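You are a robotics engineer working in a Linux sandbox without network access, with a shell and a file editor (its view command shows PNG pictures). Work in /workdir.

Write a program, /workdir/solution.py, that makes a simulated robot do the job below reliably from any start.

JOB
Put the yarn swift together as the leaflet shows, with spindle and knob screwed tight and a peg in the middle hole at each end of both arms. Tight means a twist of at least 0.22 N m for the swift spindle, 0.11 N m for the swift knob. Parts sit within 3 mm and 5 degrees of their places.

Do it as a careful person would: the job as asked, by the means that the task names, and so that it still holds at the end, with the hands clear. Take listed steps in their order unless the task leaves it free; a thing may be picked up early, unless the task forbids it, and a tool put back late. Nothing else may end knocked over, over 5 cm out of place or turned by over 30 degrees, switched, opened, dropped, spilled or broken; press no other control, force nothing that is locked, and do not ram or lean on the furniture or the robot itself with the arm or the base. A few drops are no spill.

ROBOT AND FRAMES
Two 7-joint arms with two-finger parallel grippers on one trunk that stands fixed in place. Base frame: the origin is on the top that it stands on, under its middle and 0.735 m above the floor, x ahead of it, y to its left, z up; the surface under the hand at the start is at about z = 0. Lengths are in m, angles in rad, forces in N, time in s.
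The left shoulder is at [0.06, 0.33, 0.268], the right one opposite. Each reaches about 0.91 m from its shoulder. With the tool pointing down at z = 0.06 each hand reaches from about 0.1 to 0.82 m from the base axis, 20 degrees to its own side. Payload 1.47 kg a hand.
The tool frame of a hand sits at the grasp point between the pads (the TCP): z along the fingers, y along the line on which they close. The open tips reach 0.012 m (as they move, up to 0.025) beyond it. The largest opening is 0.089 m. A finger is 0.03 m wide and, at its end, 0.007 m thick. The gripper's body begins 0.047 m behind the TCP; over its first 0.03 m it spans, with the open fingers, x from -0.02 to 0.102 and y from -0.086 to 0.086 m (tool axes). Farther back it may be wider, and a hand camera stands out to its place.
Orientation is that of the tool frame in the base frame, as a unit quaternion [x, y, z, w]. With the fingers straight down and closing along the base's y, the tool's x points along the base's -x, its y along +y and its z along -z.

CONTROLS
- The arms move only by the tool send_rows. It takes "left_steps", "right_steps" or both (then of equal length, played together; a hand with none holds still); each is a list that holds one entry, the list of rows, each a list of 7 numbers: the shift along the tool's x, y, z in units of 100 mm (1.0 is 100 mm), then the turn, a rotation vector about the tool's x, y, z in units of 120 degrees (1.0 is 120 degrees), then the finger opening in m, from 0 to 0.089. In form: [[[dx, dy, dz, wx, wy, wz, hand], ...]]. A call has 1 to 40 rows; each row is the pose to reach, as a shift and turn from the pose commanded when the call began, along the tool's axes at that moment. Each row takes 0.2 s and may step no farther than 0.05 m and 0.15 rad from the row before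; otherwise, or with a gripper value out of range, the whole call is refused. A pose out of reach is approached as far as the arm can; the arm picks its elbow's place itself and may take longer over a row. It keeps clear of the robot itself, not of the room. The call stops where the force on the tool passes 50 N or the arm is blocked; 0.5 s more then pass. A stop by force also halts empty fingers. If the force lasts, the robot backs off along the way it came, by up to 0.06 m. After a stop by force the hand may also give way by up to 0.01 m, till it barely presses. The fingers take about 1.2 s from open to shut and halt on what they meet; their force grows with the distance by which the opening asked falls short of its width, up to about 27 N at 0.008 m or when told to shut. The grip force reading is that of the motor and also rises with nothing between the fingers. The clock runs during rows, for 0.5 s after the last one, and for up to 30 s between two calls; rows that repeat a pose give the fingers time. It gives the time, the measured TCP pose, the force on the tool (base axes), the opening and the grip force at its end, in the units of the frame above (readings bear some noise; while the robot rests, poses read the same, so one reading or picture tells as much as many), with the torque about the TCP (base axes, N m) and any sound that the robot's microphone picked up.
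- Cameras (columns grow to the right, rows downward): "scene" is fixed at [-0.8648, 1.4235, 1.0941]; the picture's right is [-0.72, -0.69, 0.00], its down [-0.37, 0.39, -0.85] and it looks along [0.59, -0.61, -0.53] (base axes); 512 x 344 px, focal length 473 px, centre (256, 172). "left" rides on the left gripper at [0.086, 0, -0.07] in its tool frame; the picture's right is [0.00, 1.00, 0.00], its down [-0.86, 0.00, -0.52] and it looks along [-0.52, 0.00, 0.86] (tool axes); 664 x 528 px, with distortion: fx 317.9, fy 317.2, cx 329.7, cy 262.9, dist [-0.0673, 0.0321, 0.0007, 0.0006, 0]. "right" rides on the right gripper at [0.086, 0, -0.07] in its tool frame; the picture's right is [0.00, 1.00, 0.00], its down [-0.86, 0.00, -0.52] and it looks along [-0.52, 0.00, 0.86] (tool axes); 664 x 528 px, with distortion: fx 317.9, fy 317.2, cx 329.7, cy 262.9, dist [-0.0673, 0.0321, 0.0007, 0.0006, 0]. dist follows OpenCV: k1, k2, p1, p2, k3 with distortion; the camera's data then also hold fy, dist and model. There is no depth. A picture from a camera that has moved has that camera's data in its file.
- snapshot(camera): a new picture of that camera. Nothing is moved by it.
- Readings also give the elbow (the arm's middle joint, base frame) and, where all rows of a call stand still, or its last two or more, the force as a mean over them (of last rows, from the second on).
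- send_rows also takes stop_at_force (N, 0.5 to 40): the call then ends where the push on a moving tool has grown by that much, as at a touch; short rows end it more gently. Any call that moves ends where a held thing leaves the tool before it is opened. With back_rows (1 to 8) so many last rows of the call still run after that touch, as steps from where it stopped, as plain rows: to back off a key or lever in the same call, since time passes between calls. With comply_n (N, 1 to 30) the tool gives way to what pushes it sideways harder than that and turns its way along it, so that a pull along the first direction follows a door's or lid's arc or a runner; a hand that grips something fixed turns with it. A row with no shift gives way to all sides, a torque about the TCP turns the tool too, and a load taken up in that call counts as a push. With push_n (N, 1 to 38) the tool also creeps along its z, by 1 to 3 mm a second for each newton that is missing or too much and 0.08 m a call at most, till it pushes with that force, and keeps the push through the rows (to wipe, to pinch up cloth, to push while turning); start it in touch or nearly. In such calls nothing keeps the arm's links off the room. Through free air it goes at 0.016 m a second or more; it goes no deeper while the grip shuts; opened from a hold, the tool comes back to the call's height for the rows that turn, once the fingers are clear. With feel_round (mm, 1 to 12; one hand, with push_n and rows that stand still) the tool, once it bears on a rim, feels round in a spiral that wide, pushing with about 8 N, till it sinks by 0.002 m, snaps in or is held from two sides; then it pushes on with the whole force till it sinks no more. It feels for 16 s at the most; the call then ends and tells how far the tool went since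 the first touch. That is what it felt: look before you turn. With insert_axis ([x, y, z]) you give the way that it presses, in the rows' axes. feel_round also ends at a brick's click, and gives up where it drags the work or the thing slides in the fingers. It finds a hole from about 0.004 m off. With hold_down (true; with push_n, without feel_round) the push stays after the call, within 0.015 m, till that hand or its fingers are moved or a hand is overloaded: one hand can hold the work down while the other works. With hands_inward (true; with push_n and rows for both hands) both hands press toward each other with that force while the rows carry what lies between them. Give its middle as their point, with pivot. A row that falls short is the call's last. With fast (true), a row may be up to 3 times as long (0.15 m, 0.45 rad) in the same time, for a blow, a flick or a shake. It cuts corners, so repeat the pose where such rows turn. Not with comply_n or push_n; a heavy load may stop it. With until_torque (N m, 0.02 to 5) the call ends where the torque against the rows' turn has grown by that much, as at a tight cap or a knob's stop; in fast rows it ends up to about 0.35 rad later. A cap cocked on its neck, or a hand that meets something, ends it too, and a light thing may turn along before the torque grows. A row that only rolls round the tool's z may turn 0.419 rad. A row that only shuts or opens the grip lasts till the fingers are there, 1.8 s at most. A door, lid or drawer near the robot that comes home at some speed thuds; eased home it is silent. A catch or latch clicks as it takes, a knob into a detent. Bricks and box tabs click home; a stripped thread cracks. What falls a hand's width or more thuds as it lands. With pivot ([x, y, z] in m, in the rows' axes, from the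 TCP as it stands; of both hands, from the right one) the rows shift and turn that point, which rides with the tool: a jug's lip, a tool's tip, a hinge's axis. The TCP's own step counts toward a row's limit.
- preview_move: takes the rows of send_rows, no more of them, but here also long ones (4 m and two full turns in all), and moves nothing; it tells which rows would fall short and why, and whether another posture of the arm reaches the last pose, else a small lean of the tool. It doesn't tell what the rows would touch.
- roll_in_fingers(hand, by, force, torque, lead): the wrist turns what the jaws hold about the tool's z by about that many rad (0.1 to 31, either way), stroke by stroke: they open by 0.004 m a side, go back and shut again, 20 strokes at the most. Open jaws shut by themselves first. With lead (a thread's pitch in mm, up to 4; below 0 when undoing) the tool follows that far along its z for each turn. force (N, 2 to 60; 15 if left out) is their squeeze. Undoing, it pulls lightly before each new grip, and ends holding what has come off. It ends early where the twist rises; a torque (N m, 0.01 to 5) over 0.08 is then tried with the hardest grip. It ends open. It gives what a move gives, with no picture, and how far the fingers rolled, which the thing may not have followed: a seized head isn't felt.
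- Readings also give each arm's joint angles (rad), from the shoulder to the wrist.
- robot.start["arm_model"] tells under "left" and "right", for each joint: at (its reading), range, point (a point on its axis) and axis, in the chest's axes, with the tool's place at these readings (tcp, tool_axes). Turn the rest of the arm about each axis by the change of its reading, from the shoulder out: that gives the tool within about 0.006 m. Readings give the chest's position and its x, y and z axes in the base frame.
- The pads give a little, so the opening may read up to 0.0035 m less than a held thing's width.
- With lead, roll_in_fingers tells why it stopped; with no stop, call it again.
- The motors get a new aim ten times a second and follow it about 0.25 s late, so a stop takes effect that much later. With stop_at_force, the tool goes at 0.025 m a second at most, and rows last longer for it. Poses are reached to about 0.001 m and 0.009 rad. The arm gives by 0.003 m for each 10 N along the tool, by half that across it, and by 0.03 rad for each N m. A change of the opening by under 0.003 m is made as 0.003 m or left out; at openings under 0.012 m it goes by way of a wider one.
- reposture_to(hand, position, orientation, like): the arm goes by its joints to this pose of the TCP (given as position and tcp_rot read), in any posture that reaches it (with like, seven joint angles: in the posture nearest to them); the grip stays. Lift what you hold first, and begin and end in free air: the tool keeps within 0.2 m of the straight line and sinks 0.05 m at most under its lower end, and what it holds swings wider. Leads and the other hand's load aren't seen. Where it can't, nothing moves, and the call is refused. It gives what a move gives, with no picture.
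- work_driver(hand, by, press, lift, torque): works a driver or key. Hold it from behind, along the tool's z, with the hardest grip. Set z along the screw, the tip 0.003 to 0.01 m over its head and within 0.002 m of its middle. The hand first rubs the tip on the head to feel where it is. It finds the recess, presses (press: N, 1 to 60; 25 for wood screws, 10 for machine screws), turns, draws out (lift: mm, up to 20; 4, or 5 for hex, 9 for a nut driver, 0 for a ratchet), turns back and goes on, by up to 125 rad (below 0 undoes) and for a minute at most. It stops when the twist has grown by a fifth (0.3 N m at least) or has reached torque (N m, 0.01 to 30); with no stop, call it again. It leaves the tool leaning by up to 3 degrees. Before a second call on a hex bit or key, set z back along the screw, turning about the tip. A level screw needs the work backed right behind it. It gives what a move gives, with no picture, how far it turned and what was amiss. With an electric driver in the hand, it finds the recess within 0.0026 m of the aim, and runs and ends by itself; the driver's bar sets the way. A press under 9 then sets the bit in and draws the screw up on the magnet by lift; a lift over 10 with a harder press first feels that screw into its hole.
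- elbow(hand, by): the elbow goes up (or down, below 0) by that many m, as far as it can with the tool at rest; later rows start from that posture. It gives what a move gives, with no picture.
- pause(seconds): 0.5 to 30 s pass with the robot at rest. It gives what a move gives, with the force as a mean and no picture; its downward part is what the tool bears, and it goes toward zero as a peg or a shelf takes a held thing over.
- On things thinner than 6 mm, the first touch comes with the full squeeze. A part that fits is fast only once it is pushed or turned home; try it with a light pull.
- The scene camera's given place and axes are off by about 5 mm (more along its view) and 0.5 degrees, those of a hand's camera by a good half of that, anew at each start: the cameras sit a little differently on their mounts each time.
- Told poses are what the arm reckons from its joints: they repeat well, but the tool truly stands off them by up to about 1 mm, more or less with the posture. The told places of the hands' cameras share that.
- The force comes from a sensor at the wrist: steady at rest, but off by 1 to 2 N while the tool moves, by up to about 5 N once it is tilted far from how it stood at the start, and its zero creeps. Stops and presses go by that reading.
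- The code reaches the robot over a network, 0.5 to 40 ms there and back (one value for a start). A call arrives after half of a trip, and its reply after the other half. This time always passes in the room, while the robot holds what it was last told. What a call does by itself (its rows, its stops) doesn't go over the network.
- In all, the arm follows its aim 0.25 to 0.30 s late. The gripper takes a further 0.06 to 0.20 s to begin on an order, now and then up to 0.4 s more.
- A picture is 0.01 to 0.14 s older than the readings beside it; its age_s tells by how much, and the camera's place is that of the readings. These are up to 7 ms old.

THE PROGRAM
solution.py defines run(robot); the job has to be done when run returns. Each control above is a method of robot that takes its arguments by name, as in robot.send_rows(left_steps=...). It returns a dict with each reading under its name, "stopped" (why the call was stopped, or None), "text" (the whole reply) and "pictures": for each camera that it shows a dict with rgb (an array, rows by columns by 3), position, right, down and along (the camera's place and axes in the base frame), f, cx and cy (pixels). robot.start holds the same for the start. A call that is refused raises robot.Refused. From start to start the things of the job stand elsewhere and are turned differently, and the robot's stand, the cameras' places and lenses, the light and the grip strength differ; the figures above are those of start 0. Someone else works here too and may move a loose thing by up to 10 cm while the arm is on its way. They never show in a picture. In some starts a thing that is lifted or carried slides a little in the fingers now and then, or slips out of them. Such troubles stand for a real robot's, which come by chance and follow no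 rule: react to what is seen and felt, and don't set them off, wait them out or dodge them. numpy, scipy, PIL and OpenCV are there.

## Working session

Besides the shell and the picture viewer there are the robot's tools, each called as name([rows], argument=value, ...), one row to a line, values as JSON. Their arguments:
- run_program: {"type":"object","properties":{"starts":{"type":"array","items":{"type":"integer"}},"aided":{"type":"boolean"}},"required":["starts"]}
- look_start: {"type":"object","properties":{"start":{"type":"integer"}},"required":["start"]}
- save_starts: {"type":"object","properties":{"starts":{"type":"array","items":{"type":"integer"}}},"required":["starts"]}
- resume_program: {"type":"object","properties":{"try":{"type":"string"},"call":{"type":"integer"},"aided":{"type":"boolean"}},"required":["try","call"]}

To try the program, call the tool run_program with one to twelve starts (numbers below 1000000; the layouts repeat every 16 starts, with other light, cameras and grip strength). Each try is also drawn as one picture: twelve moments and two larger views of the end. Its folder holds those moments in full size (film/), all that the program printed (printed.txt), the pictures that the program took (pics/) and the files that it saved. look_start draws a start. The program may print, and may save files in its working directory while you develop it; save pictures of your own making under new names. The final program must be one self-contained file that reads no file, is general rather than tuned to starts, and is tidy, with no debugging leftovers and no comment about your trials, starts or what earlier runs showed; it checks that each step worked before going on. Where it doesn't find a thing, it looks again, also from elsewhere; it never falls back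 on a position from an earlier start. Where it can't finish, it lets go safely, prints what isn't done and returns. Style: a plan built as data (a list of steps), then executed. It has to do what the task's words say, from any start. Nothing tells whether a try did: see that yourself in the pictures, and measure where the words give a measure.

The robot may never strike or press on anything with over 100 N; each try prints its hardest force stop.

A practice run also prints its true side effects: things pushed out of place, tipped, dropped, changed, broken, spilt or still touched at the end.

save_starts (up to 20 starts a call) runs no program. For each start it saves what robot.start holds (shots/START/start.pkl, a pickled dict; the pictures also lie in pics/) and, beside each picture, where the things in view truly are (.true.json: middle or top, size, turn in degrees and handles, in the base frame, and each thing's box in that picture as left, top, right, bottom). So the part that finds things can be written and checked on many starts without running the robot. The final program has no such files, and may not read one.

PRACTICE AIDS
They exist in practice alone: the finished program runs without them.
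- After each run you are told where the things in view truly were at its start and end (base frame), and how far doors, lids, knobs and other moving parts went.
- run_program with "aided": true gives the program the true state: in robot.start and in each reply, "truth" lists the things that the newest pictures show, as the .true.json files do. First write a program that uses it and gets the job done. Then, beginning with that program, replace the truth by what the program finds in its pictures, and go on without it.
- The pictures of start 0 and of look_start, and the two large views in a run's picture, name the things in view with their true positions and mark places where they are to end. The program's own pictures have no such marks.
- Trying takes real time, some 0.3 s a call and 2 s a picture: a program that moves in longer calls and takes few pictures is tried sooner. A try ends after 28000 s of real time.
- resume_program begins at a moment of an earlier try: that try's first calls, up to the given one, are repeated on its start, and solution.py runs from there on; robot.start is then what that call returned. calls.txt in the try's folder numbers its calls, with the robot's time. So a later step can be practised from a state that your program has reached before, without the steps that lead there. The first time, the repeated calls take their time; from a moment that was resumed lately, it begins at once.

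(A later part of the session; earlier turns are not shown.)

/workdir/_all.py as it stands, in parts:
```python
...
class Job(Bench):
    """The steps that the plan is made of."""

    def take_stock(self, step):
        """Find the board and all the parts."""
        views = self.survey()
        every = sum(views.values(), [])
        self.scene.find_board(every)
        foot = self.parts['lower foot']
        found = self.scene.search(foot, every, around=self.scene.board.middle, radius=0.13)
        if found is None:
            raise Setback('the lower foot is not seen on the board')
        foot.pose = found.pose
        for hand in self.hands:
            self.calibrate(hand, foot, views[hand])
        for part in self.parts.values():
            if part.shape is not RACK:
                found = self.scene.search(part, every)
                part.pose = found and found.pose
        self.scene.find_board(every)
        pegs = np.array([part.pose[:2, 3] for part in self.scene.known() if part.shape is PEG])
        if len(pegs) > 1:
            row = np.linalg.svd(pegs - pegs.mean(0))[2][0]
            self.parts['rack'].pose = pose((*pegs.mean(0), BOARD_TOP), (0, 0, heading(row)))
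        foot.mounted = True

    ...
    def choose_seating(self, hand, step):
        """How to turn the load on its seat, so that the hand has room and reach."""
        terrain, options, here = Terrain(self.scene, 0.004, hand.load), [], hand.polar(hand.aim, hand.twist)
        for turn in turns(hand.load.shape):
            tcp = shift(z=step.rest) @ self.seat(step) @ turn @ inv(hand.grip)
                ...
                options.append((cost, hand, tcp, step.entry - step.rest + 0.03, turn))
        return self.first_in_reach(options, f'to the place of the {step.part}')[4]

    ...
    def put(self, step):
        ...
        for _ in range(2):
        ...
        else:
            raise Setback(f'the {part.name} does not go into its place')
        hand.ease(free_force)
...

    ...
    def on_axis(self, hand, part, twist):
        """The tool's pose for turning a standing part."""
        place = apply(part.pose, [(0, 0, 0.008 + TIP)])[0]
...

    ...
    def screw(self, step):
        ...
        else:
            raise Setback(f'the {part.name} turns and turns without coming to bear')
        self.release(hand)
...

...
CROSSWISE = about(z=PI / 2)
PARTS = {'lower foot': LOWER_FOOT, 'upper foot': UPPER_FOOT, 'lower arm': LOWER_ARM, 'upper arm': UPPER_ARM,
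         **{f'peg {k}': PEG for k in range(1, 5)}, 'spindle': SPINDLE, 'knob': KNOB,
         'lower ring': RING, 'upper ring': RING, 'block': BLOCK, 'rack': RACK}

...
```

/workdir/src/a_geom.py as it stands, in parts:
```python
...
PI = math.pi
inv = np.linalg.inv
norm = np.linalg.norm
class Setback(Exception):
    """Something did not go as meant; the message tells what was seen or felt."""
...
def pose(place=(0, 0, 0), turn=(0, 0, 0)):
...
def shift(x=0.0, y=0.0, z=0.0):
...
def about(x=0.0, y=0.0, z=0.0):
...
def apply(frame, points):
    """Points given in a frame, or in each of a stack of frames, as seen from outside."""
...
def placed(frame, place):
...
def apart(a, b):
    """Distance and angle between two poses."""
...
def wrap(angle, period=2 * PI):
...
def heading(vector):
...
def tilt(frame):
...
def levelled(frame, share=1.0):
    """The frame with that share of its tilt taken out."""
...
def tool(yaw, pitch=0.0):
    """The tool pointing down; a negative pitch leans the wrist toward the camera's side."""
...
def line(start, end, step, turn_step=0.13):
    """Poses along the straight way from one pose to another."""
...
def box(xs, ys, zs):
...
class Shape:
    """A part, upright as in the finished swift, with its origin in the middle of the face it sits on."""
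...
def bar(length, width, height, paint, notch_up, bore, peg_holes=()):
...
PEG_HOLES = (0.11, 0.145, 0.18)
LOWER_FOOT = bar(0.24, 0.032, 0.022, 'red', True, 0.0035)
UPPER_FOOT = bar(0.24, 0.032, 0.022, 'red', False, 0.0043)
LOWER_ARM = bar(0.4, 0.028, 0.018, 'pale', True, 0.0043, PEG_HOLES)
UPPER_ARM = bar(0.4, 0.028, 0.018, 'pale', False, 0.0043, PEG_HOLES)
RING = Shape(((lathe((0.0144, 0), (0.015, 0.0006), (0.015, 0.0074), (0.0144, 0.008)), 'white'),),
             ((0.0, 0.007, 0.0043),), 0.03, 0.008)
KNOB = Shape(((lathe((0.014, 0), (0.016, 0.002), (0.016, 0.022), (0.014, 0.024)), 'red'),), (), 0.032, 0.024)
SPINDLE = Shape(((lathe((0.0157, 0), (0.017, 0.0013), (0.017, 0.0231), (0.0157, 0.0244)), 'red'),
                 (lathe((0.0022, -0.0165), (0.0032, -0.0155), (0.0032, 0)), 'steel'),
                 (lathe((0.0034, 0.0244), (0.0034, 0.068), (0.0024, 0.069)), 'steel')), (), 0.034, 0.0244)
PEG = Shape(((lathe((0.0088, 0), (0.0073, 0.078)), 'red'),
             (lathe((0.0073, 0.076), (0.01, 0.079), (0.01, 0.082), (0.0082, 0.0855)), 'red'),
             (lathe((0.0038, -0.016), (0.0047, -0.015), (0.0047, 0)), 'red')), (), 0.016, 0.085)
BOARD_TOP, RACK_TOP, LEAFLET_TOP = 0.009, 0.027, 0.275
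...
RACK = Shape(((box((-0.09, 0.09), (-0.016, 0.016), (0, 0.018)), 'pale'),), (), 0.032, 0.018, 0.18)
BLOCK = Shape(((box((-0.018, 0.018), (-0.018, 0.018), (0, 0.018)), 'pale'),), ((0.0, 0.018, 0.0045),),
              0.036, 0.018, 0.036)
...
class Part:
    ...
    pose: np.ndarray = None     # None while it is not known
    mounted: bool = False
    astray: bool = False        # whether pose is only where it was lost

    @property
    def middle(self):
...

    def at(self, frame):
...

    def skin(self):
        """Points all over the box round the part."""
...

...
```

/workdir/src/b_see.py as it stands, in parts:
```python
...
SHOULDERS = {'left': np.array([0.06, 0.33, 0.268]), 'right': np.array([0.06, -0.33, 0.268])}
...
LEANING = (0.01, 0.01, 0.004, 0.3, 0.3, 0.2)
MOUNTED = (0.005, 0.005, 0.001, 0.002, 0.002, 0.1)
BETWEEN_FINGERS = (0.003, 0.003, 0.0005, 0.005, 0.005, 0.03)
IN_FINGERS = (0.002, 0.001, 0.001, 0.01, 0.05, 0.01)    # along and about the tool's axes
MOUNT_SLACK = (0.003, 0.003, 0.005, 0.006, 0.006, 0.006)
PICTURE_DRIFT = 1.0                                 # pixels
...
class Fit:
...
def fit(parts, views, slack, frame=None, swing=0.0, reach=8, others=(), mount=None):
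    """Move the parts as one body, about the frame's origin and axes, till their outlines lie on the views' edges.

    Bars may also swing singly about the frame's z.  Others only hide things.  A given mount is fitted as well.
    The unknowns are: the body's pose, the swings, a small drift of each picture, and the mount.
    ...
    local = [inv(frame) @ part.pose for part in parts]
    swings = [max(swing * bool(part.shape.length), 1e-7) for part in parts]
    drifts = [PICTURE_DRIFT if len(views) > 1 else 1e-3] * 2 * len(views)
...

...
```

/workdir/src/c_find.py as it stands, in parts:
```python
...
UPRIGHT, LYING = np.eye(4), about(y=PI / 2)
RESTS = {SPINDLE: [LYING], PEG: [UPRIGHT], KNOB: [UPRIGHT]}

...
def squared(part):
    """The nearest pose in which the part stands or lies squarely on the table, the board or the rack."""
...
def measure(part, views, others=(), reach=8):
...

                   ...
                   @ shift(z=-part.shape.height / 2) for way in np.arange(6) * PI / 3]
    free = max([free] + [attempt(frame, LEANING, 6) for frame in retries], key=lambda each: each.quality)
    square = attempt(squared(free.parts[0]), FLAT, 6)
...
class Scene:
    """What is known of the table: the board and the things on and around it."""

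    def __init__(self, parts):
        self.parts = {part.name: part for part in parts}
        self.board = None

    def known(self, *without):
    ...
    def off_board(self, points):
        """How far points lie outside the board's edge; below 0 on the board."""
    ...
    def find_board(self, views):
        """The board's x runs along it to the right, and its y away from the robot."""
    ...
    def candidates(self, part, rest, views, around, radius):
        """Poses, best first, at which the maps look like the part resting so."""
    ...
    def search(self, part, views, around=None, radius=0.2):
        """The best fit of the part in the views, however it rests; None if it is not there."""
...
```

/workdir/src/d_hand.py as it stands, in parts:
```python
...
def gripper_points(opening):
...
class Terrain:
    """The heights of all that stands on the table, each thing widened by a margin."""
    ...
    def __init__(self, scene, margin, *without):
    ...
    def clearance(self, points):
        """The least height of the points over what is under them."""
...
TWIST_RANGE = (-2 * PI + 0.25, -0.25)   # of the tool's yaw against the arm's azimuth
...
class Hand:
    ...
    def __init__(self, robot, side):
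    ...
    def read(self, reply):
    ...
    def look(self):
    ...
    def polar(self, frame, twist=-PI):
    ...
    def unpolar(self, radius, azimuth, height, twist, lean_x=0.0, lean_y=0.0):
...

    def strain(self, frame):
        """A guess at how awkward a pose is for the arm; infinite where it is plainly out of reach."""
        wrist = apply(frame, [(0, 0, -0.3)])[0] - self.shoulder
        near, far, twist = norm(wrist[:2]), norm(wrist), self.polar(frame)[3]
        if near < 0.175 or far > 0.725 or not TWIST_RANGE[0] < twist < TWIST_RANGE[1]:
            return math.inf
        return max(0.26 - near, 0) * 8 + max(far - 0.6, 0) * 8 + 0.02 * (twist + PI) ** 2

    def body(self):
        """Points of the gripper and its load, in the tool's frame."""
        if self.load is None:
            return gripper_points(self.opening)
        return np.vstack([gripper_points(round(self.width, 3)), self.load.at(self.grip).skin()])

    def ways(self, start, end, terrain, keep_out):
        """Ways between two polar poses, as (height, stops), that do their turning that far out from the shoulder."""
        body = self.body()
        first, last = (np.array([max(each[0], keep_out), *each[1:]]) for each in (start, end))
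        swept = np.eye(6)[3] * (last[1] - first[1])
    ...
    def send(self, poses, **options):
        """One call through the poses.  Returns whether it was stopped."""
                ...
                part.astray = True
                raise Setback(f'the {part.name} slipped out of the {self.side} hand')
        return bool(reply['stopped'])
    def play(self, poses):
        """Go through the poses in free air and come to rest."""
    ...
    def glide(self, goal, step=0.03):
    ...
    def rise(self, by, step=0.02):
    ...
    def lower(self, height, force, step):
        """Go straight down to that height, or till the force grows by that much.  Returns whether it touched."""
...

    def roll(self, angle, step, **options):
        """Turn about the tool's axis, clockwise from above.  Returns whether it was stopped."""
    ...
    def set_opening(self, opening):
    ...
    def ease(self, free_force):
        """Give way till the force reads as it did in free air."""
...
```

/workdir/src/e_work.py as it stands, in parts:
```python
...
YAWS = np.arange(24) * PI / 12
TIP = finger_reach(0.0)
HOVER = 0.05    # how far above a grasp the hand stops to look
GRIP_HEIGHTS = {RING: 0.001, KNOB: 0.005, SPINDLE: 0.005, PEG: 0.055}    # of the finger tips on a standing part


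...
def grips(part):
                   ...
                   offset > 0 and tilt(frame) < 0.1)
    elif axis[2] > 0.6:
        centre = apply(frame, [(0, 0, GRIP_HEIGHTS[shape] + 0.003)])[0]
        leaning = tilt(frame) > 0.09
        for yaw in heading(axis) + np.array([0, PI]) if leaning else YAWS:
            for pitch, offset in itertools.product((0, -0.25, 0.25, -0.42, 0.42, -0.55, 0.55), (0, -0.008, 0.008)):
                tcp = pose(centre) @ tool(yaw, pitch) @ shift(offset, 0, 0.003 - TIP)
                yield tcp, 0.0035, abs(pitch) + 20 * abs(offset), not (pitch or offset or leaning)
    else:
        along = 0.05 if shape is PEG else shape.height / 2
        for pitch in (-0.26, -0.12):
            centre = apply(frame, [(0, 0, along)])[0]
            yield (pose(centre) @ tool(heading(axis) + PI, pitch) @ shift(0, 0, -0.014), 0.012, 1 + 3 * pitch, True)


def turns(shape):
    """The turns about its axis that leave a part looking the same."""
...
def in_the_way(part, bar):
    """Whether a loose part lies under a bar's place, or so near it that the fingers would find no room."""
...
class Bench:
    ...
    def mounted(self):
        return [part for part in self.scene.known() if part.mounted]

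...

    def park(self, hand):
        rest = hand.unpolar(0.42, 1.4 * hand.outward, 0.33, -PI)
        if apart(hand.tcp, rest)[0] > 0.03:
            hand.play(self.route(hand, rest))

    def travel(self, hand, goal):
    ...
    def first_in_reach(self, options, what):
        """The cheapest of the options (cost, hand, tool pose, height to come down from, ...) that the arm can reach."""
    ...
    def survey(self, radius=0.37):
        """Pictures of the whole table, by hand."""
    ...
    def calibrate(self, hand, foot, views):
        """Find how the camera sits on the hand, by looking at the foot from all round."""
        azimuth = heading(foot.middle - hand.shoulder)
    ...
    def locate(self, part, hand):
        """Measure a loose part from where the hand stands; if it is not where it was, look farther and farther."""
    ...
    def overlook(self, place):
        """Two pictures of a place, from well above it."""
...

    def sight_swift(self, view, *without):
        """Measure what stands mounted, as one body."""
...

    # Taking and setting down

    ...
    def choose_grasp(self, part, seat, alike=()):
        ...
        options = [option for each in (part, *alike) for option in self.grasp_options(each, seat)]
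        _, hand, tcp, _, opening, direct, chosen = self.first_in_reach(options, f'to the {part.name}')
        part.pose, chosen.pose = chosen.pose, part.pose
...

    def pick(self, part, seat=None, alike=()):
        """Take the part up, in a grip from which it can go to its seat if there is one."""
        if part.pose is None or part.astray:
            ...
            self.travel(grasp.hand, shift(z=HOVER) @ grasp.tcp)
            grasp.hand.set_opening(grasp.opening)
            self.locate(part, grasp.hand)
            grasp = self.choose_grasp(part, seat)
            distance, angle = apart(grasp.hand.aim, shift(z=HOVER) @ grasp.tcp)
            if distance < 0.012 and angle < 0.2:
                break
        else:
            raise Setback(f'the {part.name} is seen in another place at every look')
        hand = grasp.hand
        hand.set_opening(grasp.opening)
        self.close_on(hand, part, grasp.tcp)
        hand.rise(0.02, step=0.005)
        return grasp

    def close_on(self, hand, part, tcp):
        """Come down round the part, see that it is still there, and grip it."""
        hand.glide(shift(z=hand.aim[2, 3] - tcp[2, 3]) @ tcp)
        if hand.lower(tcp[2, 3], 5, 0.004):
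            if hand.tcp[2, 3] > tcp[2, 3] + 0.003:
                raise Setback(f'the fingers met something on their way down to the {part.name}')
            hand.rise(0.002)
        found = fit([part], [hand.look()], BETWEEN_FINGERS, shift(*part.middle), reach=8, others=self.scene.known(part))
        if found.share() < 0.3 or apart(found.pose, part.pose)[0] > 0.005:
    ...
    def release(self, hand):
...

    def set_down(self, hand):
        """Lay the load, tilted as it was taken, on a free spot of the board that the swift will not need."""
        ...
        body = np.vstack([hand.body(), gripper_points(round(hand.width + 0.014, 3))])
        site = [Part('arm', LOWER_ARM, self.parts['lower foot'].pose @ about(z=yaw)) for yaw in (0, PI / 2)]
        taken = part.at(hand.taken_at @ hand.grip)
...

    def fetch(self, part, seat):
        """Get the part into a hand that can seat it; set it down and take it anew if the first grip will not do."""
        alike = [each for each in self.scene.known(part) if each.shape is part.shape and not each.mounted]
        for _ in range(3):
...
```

```bash
cd /workdir && cp -r src src_017 && python - <<'E'
import re
def sub(f,a,b,n=1):
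    s=open(f).read();assert s.count(a)>=1,(f,a);open(f,'w').write(s.replace(a,b) if n==0 else s.replace(a,b,n))
A,B,C,D,E_='src/a_geom.py','src/b_see.py','src/c_find.py','src/d_hand.py','src/e_work.py'
sub(A,"RING = Shape(","ARMS = (LOWER_ARM, UPPER_ARM)\nRING = Shape(")
sub(A,"""    mounted: bool = False
    astray: bool = False        # whether pose is only where it was lost
""","""    base: 'Part' = None         # what it is mounted on; None while it is loose
    astray: bool = False        # whether pose is only where it was lost
""")
sub(B,"""MOUNTED = (0.005, 0.005, 0.001, 0.002, 0.002, 0.1)
""","""LEVEL = (0.005, 0.005, 1e-6, 1e-6, 1e-6, 0.05)
IN_PLACE = (0.003, 0.003, 0.0003, 0.04, 0.04, 0.04)
""")
sub(B,"""MOUNT_SLACK =""","""SLIDING = (0.006, 0.001, 0.004, 0.02, 0.2, 0.02)
MOUNT_SLACK =""")
sub(B,"Bars may also swing singly","The swift's arms may also swing singly")
sub(B,"swing * bool(part.shape.length)","swing * (part.shape in ARMS)")
sub(C,"RESTS = {SPINDLE: [LYING], PEG: [UPRIGHT], KNOB: [UPRIGHT]}","RESTS = {SPINDLE: [LYING], PEG: [UPRIGHT, LYING], KNOB: [UPRIGHT, LYING]}")
sub(C,"""    free = max([free] + [attempt""","""    elif free.quality < 0.6 and part.shape is PEG and tilt(part.pose) < 0.6:
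        retries = [levelled(part.pose) @ about(size * math.cos(way), size * math.sin(way))
                   for size in (0.15, 0.3) for way in np.arange(12) * PI / 6]
    free = max([free] + [attempt""")
s=open(D).read()
i,j=s.index("    def strain"),s.index("    def ways")
s=s[:i]+'''    def strain(self, frame):
        """A guess at how awkward a pose is for the arm; infinite where it is plainly out of reach."""
        points = apply(frame, [(0, -0.03, -0.09), (0, 0.03, -0.09), (0, 0, -0.3)])     # the palm's sides, the wrist
        room = min((norm((points - each)[:, :2], axis=1) - (0.128, 0.128, 0.178)).min() for each in SHOULDERS.values())
        stretch, twist = norm(points[2] - self.shoulder), self.polar(frame)[3]
        if room < 0 or stretch > 0.725 or not TWIST_RANGE[0] < twist < TWIST_RANGE[1]:
            return math.inf
        return max(0.07 - room, 0) * 10 + max(stretch - 0.6, 0) * 8 + 0.02 * (twist + PI) ** 2

    def body(self, sag=0.0):
        """Points of the gripper and its load, which may sag that far to either side, in the tool's frame."""
        if self.load is None:
            return gripper_points(self.opening)
        return np.vstack([gripper_points(round(self.width, 3))]
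                         + [self.load.at(about(y=angle) @ self.grip).skin() for angle in {-sag, sag}])

'''+s[j:]
s=s.replace("        body = self.body()\n","        body = self.body(sag=0.1)\n")
s=s.replace('''    def roll(self''','''    def circle(self, centre, first, last):
        """Go once round a pose, on a level spiral from the first radius to the last."""
        shares = np.linspace(0, 1, 7 + round(2500 * (first + last)))
        places = (first + shares * (last - first)) * np.exp(2j * PI * shares)
        self.send([shift(place.real, place.imag) @ centre for place in (*places, places[-1])])

    def roll(self''')
open(D,'w').write(s)

s=open(E_).read()
s=s.replace("GRIP_HEIGHTS = {RING: 0.001, KNOB: 0.005, SPINDLE: 0.005, PEG: 0.055}    # of the finger tips on a standing part\n",
"""PITCHES = (0, -0.25, 0.25, -0.42, 0.42, -0.55, 0.55)
# The height at which a standing part is gripped, and how far the finger tips go beyond that.
GRIP_POINTS = {RING: (0.004, 0.003), KNOB: (0.008, 0.003), SPINDLE: (0.008, 0.003), PEG: (0.08, 0.022)}
SLIDES = [pose((x, 0, z), (0, turn, 0)) for x, z, turn in box((-0.007, 0, 0.007), (0, 0.006), (-0.15, 0, 0.15))]
""")
i,j=s.index("    elif axis[2] > 0.6:"),s.index("def turns(")
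s=s[:i]+'''    elif axis[2] > 0.6:
        (height, beyond), leaning = GRIP_POINTS[shape], tilt(frame) > 0.09
        centre = apply(frame, [(0, 0, height)])[0]
        for yaw in heading(axis) + np.array([0, PI]) if leaning else YAWS:
            for pitch, offset in itertools.product(PITCHES, (0,) if shape is PEG else (0, -0.008, 0.008)):
                yield (pose(centre) @ tool(yaw, pitch) @ shift(offset, 0, beyond - TIP), 0.0035,
                       abs(pitch) + 20 * abs(offset), shape is PEG or not (pitch or offset or leaning))
    else:
        centre = apply(frame, [(0, 0, 0.05 if shape is PEG else shape.height / 2)])[0]
        for end, pitch in itertools.product((PI, 0), (-0.12, *PITCHES)):
            yield (pose(centre) @ tool(heading(axis) + end, pitch) @ shift(z=-0.014), 0.012, 3 * abs(pitch + 0.25),
                   end == PI and -0.5 < pitch < 0 and shape is not KNOB)


'''+s[j:]
s=s.replace("if part.mounted]","if part.base]").replace("and not each.mounted]","and not each.base]")
s=s.replace('''    def park(self, hand):
        rest = hand.unpolar(0.42, 1.4 * hand.outward, 0.33, -PI)
        if apart(hand.tcp, rest)[0] > 0.03:
''','''    def park(self, hand):
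        """Move a hand out to its side, unless it is holding something."""
        rest = hand.unpolar(0.42, 1.4 * hand.outward, 0.33, -PI)
        if hand.opening > 0 and apart(hand.tcp, rest)[0] > 0.03:
''')
s=s.replace("[:30]:","[:150]:")
i,j=s.index("    def sight_swift"),s.index("    # Taking and setting down")
s=s[:i]+'''    def sight_swift(self, views, moves=(np.eye(4),)):
        """Measure where the swift stands and how its arms are swung.  Moves are guesses at how it was shifted."""
        parts = [part for part in self.mounted() if part.shape is not PEG]
        pegs = [(part, inv(part.base.pose) @ part.pose) for part in self.mounted() if part.shape is PEG]

        def attempt(move, swing):
            guess = [part.at(move @ part.pose @ about(z=swing * (part.shape in ARMS))) for part in parts]
            return fit(guess, views, LEVEL, swing=0.1, reach=14, others=self.scene.known(*parts))

        found = max((attempt(move, 0) for move in moves), key=Fit.share)
        if found.share() < 0.6 and any(part.shape in ARMS for part in parts):
            found = max([found] + [attempt(moves[0], swing) for swing in np.arange(-0.75, 0.8, 0.1)], key=Fit.share)
        if found.share() < 0.45:
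            raise Setback('the swift is not seen where it stood')
        for part, fitted in zip(parts, found.parts):
            part.pose = fitted.pose
        for peg, offset in pegs:
            peg.pose = peg.base.pose @ offset

    def find_swift(self):
        """Look for the swift from above, also some way from where it stood."""
        foot = self.parts['lower foot']
        views = self.overlook(foot.middle)
        try:
            self.sight_swift(views)
        except Setback:
            loose = Scene([part for part in self.scene.known() if not part.base], self.scene.board)
            moves = [frame @ about(z=yaw) @ inv(foot.pose) for yaw in np.arange(4) * PI / 2
                     for frame in loose.candidates(foot, UPRIGHT, views, foot.middle, 0.15)]
            self.sight_swift(views, [np.eye(4)] + [move for move in moves if move[0, 0] > 0.7])

    def sight_load(self, hand, view):
        """Measure how the load sits in the fingers; it is taken to have slid only where that fits clearly better."""
        load, pads = hand.load, hand.tcp @ shift(z=0.015)

        def attempt(slide, slack):
            return fit([load.at(pads @ slide @ inv(pads) @ load.pose)], [view], slack, pads, reach=11)

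        found = attempt(np.eye(4), IN_FINGERS)
        slid = max((attempt(slide, SLIDING) for slide in (SLIDES if found.quality < 0.75 else [np.eye(4)])),
                   key=lambda each: each.quality)
        found = slid if slid.quality > found.quality + 0.12 else found
        if found.share() < 0.3:
            raise Setback(f'the {load.name} is not seen in the fingers as it was taken')
        load.pose, hand.grip = found.pose, inv(hand.tcp) @ found.pose

    def in_place(self, part, views):
        """Whether a mounted part is seen where it belongs."""
        found = fit([part], views, IN_PLACE, reach=8, others=self.scene.known(part))
        return found.share() > 0.4 and apart(found.pose, part.pose)[0] < 0.002 and tilt(found.pose) < 0.07

'''+s[j:]
s=s.replace('''    def pick(self, part, seat=None, alike=()):
        """Take the part up, in a grip from which it can go to its seat if there is one."""''','''    def take(self, part, seat=None, alike=()):
        """Get hold of the part, in a grip from which it can go to its seat if there is one."""''')
s=s.replace('''        hand = grasp.hand
        hand.set_opening(grasp.opening)
        self.close_on(hand, part, grasp.tcp)
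        hand.rise(0.02, step=0.005)
        return grasp
''','''        grasp.hand.set_opening(grasp.opening)
        self.close_on(grasp.hand, part, grasp.tcp)
        return grasp

    def pick(self, part, seat=None, alike=()):
        grasp = self.take(part, seat, alike)
        grasp.hand.rise(0.02, step=0.005)
        return grasp
''')
i,j=s.index("    def set_down"),s.index("    def fetch")
s=s[:i]+'''    def laying_options(self, hand):
        """Tool poses that lay the load, tilted as it was taken, on a spot of the board that the swift will not need."""
        part, terrain = hand.load, Terrain(self.scene, 0.018, hand.load)
        body = np.vstack([hand.body(), gripper_points(round(hand.width + 0.014, 3))])
        site = [Part('arm', LOWER_ARM, self.parts['lower foot'].pose @ about(z=yaw)) for yaw in (0, PI / 2)]
        taken = part.at(hand.taken_at @ hand.grip)
        yaws = YAWS[::3] - heading(taken.pose[:3, 0]) * bool(part.shape.length)
        for spot in apply(self.scene.board.pose, box(np.arange(-0.4, 0.41, 0.04), np.arange(-0.11, 0.12, 0.037), (0,))):
            crowding = 20 * max(0.28 - min(norm((spot - each)[:2]) for each in SHOULDERS.values()), 0)
            for yaw in yaws:
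                tcp = pose(spot, (0, 0, yaw)) @ shift(*-taken.middle) @ hand.taken_at
                tcp = shift(z=BOARD_TOP - apply(tcp @ hand.grip, part.shape.corners)[:, 2].min()) @ tcp
                strain, laid = hand.strain(tcp), part.at(tcp @ hand.grip)
                if (strain < math.inf and terrain.clearance(apply(tcp, body)) > -0.004
                        and not any(in_the_way(laid, arm) for arm in site) and self.scene.off_board(laid.skin()).max() < 0):
                    distance, angle = apart(hand.aim, tcp)
                    yield strain + crowding + 3 * distance + 0.2 * angle, hand, tcp, 0.025

    def set_down(self, hand):
        """Put the load out of the hand: a standing peg back into its hole, anything else on a free spot."""
        part = hand.load
        if part.shape is PEG and tilt(hand.taken_at @ hand.grip) < 0.6:
            tcp = hand.taken_at
        else:
            tcp = self.first_in_reach(self.laying_options(hand), f'to set the {part.name} down')[2]
        self.travel(hand, shift(z=0.025) @ tcp)
        hand.lower(tcp[2, 3] - 0.008, 3, 0.002)
        self.release(hand)
        part.pose = squared(part.at(tcp @ hand.grip))
        hand.rise(HOVER)
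        self.locate(part, hand)

'''+s[j:]
open(E_,'w').write(s)
sub(C,'''    def __init__(self, parts):
        self.parts = {part.name: part for part in parts}
        self.board = None''','''    def __init__(self, parts, board=None):
        self.parts = {part.name: part for part in parts}
        self.board = board''')
E
cat > src/f_job.py <<'E'
# ---------------------------------------------------------------- the job

RADII = np.array([0, 0.6, 1.1, 1.6, 1.0, 0.4, 1.4, 2.0, 2.6, 2.0, 1.3, 0.6]) / 1000    # of the circles that seek a hole
PRELOAD = 0.0015            # how far the hand aims below a rim while it circles
SEATED = 0.0018             # a part that stops less than this above its rest is in
STROKE = (-0.75, -5.45)     # the tool's twist at the beginning and the end of a screwing stroke
ATTEMPTS = 4                # for each step


class Job(Bench):
    """The steps that the plan is made of."""

    def take_stock(self, step):
        """Find the board and all the parts."""
        views = self.survey()
        every = sum(views.values(), [])
        self.scene.find_board(every)
        foot = self.parts['lower foot']
        found = self.scene.search(foot, every, around=self.scene.board.middle, radius=0.13)
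        if found is None:
            raise Setback('the lower foot is not seen on the board')
        foot.pose = found.pose
        for hand in self.hands:
            self.calibrate(hand, foot, views[hand])
        for part in self.parts.values():
            if part.shape is not RACK:
                found = self.scene.search(part, every)
                part.pose = found.pose if found else part.pose
        self.scene.find_board(every)
        pegs = np.array([part.pose[:2, 3] for part in self.scene.known() if part.shape is PEG])
        if len(pegs) > 1:
            row = np.linalg.svd(pegs - pegs.mean(0))[2][0]
            self.parts['rack'].pose = pose((*pegs.mean(0), BOARD_TOP), (0, 0, heading(row)))
        foot.pose, foot.base = squared(foot), self.scene.board

    # Putting a part on

    def seat(self, step):
        return self.parts[step.on].pose @ step.offset

    def put(self, step):
        """Bring a part to its seat, and see that it sits there."""
        part = self.parts[step.part]
        if not part.base:
            self.make_room(part.at(self.seat(step)))
            hand = self.fetch(part, self.seat(step))
            self.insert(hand, step)
            self.sight_swift(views := [hand.look()])
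            if self.in_place(part, views):
                return
        self.sight_swift(views := self.overlook(part.middle))
        if not self.in_place(part, views):
            part.base = None
            raise Setback(f'the {part.name} is not seen in its place')

    def make_room(self, bar):
        """Clear loose parts away from where a bar is to go."""
        for other in self.scene.known(bar) if bar.shape.length else ():
            if not other.base and other.shape not in (BLOCK, RACK) and in_the_way(other, bar):
                self.set_down(self.pick(other).hand)

    def choose_seating(self, hand, step):
        """How to turn the load on its seat, so that the hand has room and reach."""
        terrain, options, here = Terrain(self.scene, 0.004, hand.load), [], hand.polar(hand.aim, hand.twist)
        for turn in turns(hand.load.shape):
            tcp = shift(z=step.rest) @ self.seat(step) @ turn @ inv(hand.grip)
            if terrain.clearance(apply(tcp, gripper_points(round(hand.width + 0.014, 3)))) > -0.003:
                there = hand.polar(tcp)
                cost = hand.strain(tcp) + 0.1 * abs(there[1] + there[3] - here[1] - here[3])
                if hand.load.shape is KNOB:     # leave the wrist a whole stroke
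                    cost += abs(there[3] - STROKE[0])
                if hand.load.shape is PEG:      # the camera is least sure along the tool's x, and an arm yields sideways
                    cost += 0.5 * abs(tcp[:3, 0] @ self.seat(step)[:3, 0])
                options.append((cost, hand, tcp, step.entry - step.rest + 0.03, turn))
        return self.first_in_reach(options, f'to the place of the {step.part}')[4]

    def insert(self, hand, step):
        """Sight the load and its seat in one picture, bring them together and let go."""
        part, base = hand.load, self.parts[step.on]
        for nudge in step.nudges:
            turn = self.choose_seating(hand, step)
            self.travel(hand, shift(z=step.entry + 0.03) @ self.seat(step) @ turn @ inv(hand.grip))
            view, free_force = hand.look(), hand.force
            self.sight_load(hand, view)
            self.sight_swift([view])
            seen = fit([base], [view], LEVEL, others=self.scene.known(base)) if part.shape is PEG else base
            goal = seen.pose @ step.offset @ turn @ inv(hand.grip)
            goal = shift(*nudge * np.cross(goal[:3, 1], (0, 0, 1))) @ goal
            hand.glide(shift(z=step.entry + 0.004) @ goal, 0.01)
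            if step.enter(self, hand, goal[2, 3] + step.rest, free_force):
                break
            hand.glide(shift(z=goal[2, 3] + step.entry + 0.01 - hand.aim[2, 3]) @ hand.aim, 0.004)
        else:
            raise Setback(f'the {part.name} does not go into its place')
        hand.ease(free_force)
        self.release(hand)
        part.pose, part.base = shift(z=step.rest) @ self.seat(step) @ turn, base
        hand.rise(HOVER)

    def feel_in(self, hand, floor, free_force):
        """Lower the hand to the floor height; where the load catches, circle with a light push till it sinks."""
        caught = math.inf
        while hand.lower(floor - 0.003, 3, 0.001) and hand.tcp[2, 3] > floor + SEATED:
            if hand.tcp[2, 3] < caught - 0.0012:
                caught, centre, laps = hand.tcp[2, 3], shift(z=-PRELOAD) @ hand.aim, zip(RADII, RADII[1:])
            for first, last in laps:
                hand.circle(centre, first, last)
                if hand.force[2] - free_force[2] < 1.2:
                    break
            else:
                return False
            hand.ease(free_force)
        return True

    def catch_thread(self, hand, floor, free_force):
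        """Feel the load onto its thread and give it a first turn; it is on if it then holds against a light pull."""
        if not self.feel_in(hand, floor, free_force):
            return False
        hand.roll(hand.twist - STROKE[1], 0.12, push_n=5, until_torque=0.15)
        hand.ease(free_force)
        return hand.send(line(hand.aim, shift(z=0.005) @ hand.aim, 0.0005), stop_at_force=2)

    def slip_in(self, hand, floor, free_force):
        """Lower a peg into its loose hole.  The arm rocks on the spindle, so any push means that it has missed."""
        if hand.lower(floor - 0.002, 2.5, 0.001):
            return False
        hand.rise(0.002)
        return True

    # Screwing

    def on_axis(self, hand, part, twist):
        """The tool's pose for turning a standing part."""
        place = apply(part.pose, [(0, 0, 0.008 + TIP)])[0]
        return pose(place) @ tool(heading(place - hand.shoulder) + twist)

    def straddle(self, hand, part, twist):
        """Come down round a mounted part, with open fingers."""
        self.travel(hand, shift(z=HOVER) @ self.on_axis(hand, part, twist))
        hand.set_opening(part.shape.width + 0.016)
        self.sight_swift([hand.look()])
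        hand.descend(self.on_axis(hand, part, twist), f'the {part.name}')

    def let_go(self, hand):
        self.release(hand)
        hand.aim = hand.tcp
        hand.rise(HOVER)

    def screw(self, step):
        """Turn a part down its thread, stroke by stroke, till it comes to bear on its seat."""
        part = self.parts[step.part]
        hand = min(self.hands, key=lambda hand: hand.strain(self.on_axis(hand, part, -PI)))
        self.straddle(hand, part, STROKE[0])
        for _ in range(14):
            hand.set_opening(0.0)
            if hand.roll(hand.twist - STROKE[1], 0.12, push_n=7, until_torque=0.15):
                break
            hand.set_opening(part.shape.width + 0.012)
            part.pose = shift(z=max(self.seat(step)[2, 3] - part.pose[2, 3], -0.0009)) @ part.pose
            hand.aim = hand.tcp
            hand.roll(hand.twist - STROKE[0], 0.4)
            hand.glide(self.on_axis(hand, part, STROKE[0]))
        else:
            raise Setback(f'the {part.name} turns and turns without coming to bear')
        self.let_go(hand)
        part.pose = self.seat(step)
        self.sight_swift(views := [hand.look()])
        if not self.in_place(part, views) and not self.in_place(part, self.overlook(part.middle)):
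            raise Setback(f'the {part.name} has stopped turning, but is not seen down on its seat')

    def steady(self):
        """Hold a foot by its end, leaning away from the middle.  Returns the hand that holds it."""
        feet, options = [self.parts['lower foot'], self.parts['upper foot']], []
        terrain = Terrain(self.scene, 0.003, *feet)
        for hand, foot, end, pitch in itertools.product(self.hands, feet, (0, PI), (-0.4, -0.25, -0.55)):
            tcp = foot.pose @ about(z=end) @ shift(0.1, 0, 0.018) @ tool(PI, pitch) @ shift(z=-0.015)
            side = hand.outward * (tcp - foot.pose)[1, 3]
            if side > -0.03 and terrain.clearance(apply(tcp, gripper_points(0.048))) > 0:
                turner = self.other(hand).strain(self.on_axis(self.other(hand), feet[0], -PI))
                options.append((hand.strain(tcp) + turner + abs(pitch + 0.4) - 15 * side, hand, tcp, HOVER))
        _, hand, tcp, _ = self.first_in_reach(options, 'to hold the feet')
        self.travel(hand, shift(z=HOVER) @ tcp)
        hand.set_opening(0.048)
        grip = inv(feet[0].pose) @ tcp
        self.sight_swift([hand.look()])
        hand.descend(feet[0].pose @ grip, 'the foot')
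        hand.set_opening(0.0)
        return hand

    def tighten(self, step):
        """Twist a part till it bears the torque.  The feet are kept still by the other hand, or by a push."""
        part, holder, options = self.parts[step.part], None if step.push else self.steady(), []
        for hand, twist in itertools.product(set(self.hands) - {holder}, np.arange(-4.9, -0.7, 0.3)):
            tcp = self.on_axis(hand, part, twist)
            cost = hand.strain(tcp) + apart(hand.aim, tcp)[0]
            if holder:      # keep the camera on the far side
                cost += 10 * (tcp @ about(z=0.2))[:3, 0] @ (holder.tcp - tcp)[:3, 3]
            options.append((cost, hand, tcp, HOVER, twist))
        _, hand, _, _, twist = self.first_in_reach(options, f'to the {part.name}')
        self.straddle(hand, part, twist)
        push = {'push_n': step.push} if step.push else {}
        for torque in step.torques:     # a weak grip slips before it reaches the first
            hand.set_opening(0.0)
            tight = hand.roll(0.48, 0.012, until_torque=torque, **push)
            self.release(hand)
            if tight:
                break
            hand.glide(self.on_axis(hand, part, twist))
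        for each in filter(None, (hand, holder)):
            self.let_go(each)
            self.park(each)
        if not tight:
            self.screw(step)
            raise Setback(f'the {part.name} did not bear the twist')

    # Finishing

    def square_arms(self, step):
        """Swing the arms by a peg till they lie over the feet."""
        foot, arms = self.parts['lower foot'], [part for part in self.mounted() if part.shape in ARMS]
        for _ in range(4):
            self.find_swift()
            swing = np.mean([wrap(heading(arm.pose[:3, 0]) - heading(foot.pose[:3, 0]), PI / 2) for arm in arms])
            if abs(swing) < 0.03:
                return
            peg = min((part for part in self.mounted() if part.shape is PEG),
                      key=lambda peg: min(hand.strain(self.on_axis(hand, peg, -PI)) for hand in self.hands))
            offset, hand = inv(peg.base.pose) @ peg.pose, self.take(peg).hand
            place = apply(inv(foot.pose), [hand.aim[:3, 3]])
            hand.play([placed(hand.aim, apply(foot.pose @ about(z=-share * swing), place)[0])
                       for share in np.linspace(0, 1, 3 + round(abs(swing) / 0.02))])
            self.let_go(hand)
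            for arm in arms:
                arm.pose = arm.pose @ about(z=-swing)
            for each in self.mounted():
                if each.shape is PEG:
                    each.pose = (peg.base.pose @ offset if each is peg
                                 else foot.pose @ about(z=-swing) @ inv(foot.pose) @ each.pose)
        raise Setback('the arms do not stay over the feet')

    def empty_hands(self):
        for hand in self.hands:
            hand.aim = hand.tcp
            if hand.load is None and hand.opening == 0:
                self.let_go(hand)
        for hand in self.hands:
            if hand.load is not None:
                self.set_down(hand)

    def carry_out(self, step):
        """Do a step; after a setback, start it anew with empty hands and a fresh look.  Returns whether it is done."""
        for attempt in range(ATTEMPTS):
            try:
                if attempt:
                    self.empty_hands()
                if attempt and self.mounted():
                    self.find_swift()
                step.action(self, step)
                return True
            except (Setback, self.left.robot.Refused) as setback:
                print(f'{step}: {setback}')
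        return False

    def withdraw(self):
        """Leave with empty hands; a load that finds no free spot is lowered where it is till it rests."""
        try:
            self.empty_hands()
        except Setback as setback:
            print(setback)
        for hand in self.hands:
            try:
                if hand.load is not None:
                    hand.lower(0.0, 3, 0.003)
                    self.let_go(hand)
                self.park(hand)
            except Setback as setback:
                print(setback)


@dataclass
class Step:
    action: object
    part: str = ''
    on: str = ''                    # the part that it is placed by
    offset: np.ndarray = None       # its place in that part's frame
    entry: float = 0.0              # how far above its place it meets the rim or the tip
    rest: float = 0.0               # how far above its place it comes to rest on a thread
    enter: object = Job.feel_in     # how it is brought home from there
    nudges: tuple = (0.0, 0.0)      # one for each try: how far to the side of the sighted place
    torques: tuple = ()             # the twist to reach, and the least that will do
    push: float = 0.0

    def __str__(self):
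        return f"{self.action.__name__.replace('_', ' ')} {self.part}".strip()


PARTS = {'lower foot': LOWER_FOOT, 'upper foot': UPPER_FOOT, 'lower arm': LOWER_ARM, 'upper arm': UPPER_ARM,
         **{f'peg {k}': PEG for k in range(1, 5)}, 'spindle': SPINDLE, 'knob': KNOB,
         'lower ring': RING, 'upper ring': RING, 'block': BLOCK, 'rack': RACK}
CROSSWISE = about(z=PI / 2)
SPINDLE_PLACE = ('spindle', 'lower foot', shift(z=0.022))
KNOB_PLACE = ('knob', 'spindle', shift(z=0.0584))
PEG_PLACES = [(f'peg {k}', arm, shift(end * PEG_HOLES[1], 0, LOWER_ARM.height))
              for k, (arm, end) in enumerate(itertools.product(('lower arm', 'upper arm'), (1, -1)), 1)]

PLAN = [
    Step(Job.take_stock),
    Step(Job.put, 'upper foot', 'lower foot', CROSSWISE, entry=0.022),
    Step(Job.put, *SPINDLE_PLACE, entry=0.0165, rest=0.0063),
    Step(Job.screw, *SPINDLE_PLACE),
    Step(Job.tighten, *SPINDLE_PLACE, torques=(0.4, 0.3)),
    Step(Job.put, 'lower ring', 'spindle', shift(z=0.0244), entry=0.0446),
    Step(Job.put, 'lower arm', 'lower foot', shift(z=0.0544), entry=0.0366),
    Step(Job.put, 'upper arm', 'lower arm', CROSSWISE, entry=0.0276),
    Step(Job.put, 'upper ring', 'spindle', shift(z=0.0504), entry=0.0186),
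    Step(Job.put, *KNOB_PLACE, entry=0.0106, rest=0.0074, enter=Job.catch_thread, nudges=(0.0, 0.0, 0.0)),
    Step(Job.screw, *KNOB_PLACE),
    Step(Job.tighten, *KNOB_PLACE, torques=(0.21, 0.16), push=10),
    *(Step(Job.put, *place, entry=0.016, enter=Job.slip_in, nudges=(0.0, 0.0008, -0.0008, 0.0015, -0.0015))
      for place in PEG_PLACES),
    Step(Job.square_arms),
]


def run(robot):
    job = Job(robot, [Part(name, shape) for name, shape in PARTS.items()])
    left_over = list(itertools.dropwhile(job.carry_out, PLAN))
    job.withdraw()
    print('Not done: ' + ', '.join(map(str, left_over)) if left_over else 'The swift is put together.')
E
python - <<'E'
def sub(f,a,b):
    s=open(f).read();assert s.count(a)==1,(f,a);open(f,'w').write(s.replace(a,b))
sub('/workdir/src/d_hand.py','''    def circle(self''','''    def descend(self, goal, what):
        """Go over the goal and straight down to it, round something; a touch at the very end is no matter."""
        self.glide(shift(z=self.aim[2, 3] - goal[2, 3]) @ goal)
        if self.lower(goal[2, 3], 5, 0.004):
            if self.tcp[2, 3] > goal[2, 3] + 0.003:
                raise Setback(f'the fingers met something on their way down to {what}')
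            self.rise(0.002)

    def circle(self''')
sub('/workdir/src/e_work.py','''        hand.glide(shift(z=hand.aim[2, 3] - tcp[2, 3]) @ tcp)
        if hand.lower(tcp[2, 3], 5, 0.004):
            if hand.tcp[2, 3] > tcp[2, 3] + 0.003:
                raise Setback(f'the fingers met something on their way down to the {part.name}')
            hand.rise(0.002)
''','''        hand.descend(tcp, f'the {part.name}')
''')
E
cat dev.py | head -40
```

```text
import sys,pickle,glob,time
import numpy as np
def load(*names):
    g={}
    src=''.join(open(f).read()+'\n\n' for f in sorted(glob.glob('/workdir/src/*.py')) if not names or f.split('/')[-1][0] in names)
    open('/workdir/_all.py','w').write(src)
load()
from _all import *
np.set_printoptions(precision=4,suppress=True,linewidth=170)
def ypr(T): return Rotation.from_matrix(T[:3,:3]).as_euler('ZYX',degrees=True)
def view_of(s,mount):
    if 'tcp' in s: T=s['tcp']
    else: T=np.eye(4);T[:3,:3]=s['R'];T[:3,3]=s['p']
    return View(s['pic'],mount,T,s['w'])
def draw(view,parts,scale=1,others=(),gamma=1.0):
    im=(255*(view.image.clip(0,255)/255)**gamma).astype(np.uint8)
    e=(view.free^cv2.erode(view.free,np.ones((3,3),np.uint8))).astype(bool);im[e]=(0,255,255)
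    im=cv2.resize(im,None,fx=scale,fy=scale,interpolation=cv2.INTER_CUBIC)
    S=[silhouettes(view,p) for p in parts]
    for k,p in enumerate(parts):
        o=outline(view,p,S[k],[s for j,g in enumerate(S) if j!=k for s in g]+[s for q in others for s in silhouettes(view,q)])
        if o:
            for u in view.project(o[0]): cv2.circle(im,tuple(((u+0.5)*scale-0.5).round().astype(int)),0 if scale<2 else 1,(0,0,255) if p.shape is not BOARD else (255,0,255),-1)
    return im
def crop(view,parts,at,r=60,k=4,**kw):
    u,v=view.project(np.array(at)).round().astype(int);im=draw(view,parts,k,**kw);u=min(max(u,r),664-r);v=min(max(v,r),528-r)
    return im[(v-r)*k:(v+r)*k,(u-r)*k:(u+r)*k]
def sheet(ims,out='/workdir/pics/a.png',cols=3,scale=1):
    from PIL import Image
    h=max(i.shape[0] for i in ims);w=max(i.shape[1] for i in ims);W=np.zeros((h*((len(ims)+cols-1)//cols),w*cols,3),np.uint8)
    for k,i in enumerate(ims): W[h*(k//cols):h*(k//cols)+i.shape[0],w*(k%cols):w*(k%cols)+i.shape[1]]=i
    if scale!=1: W=cv2.resize(W,None,fx=scale,fy=scale,interpolation=cv2.INTER_AREA)
    Image.fromarray(W).save(out)
```

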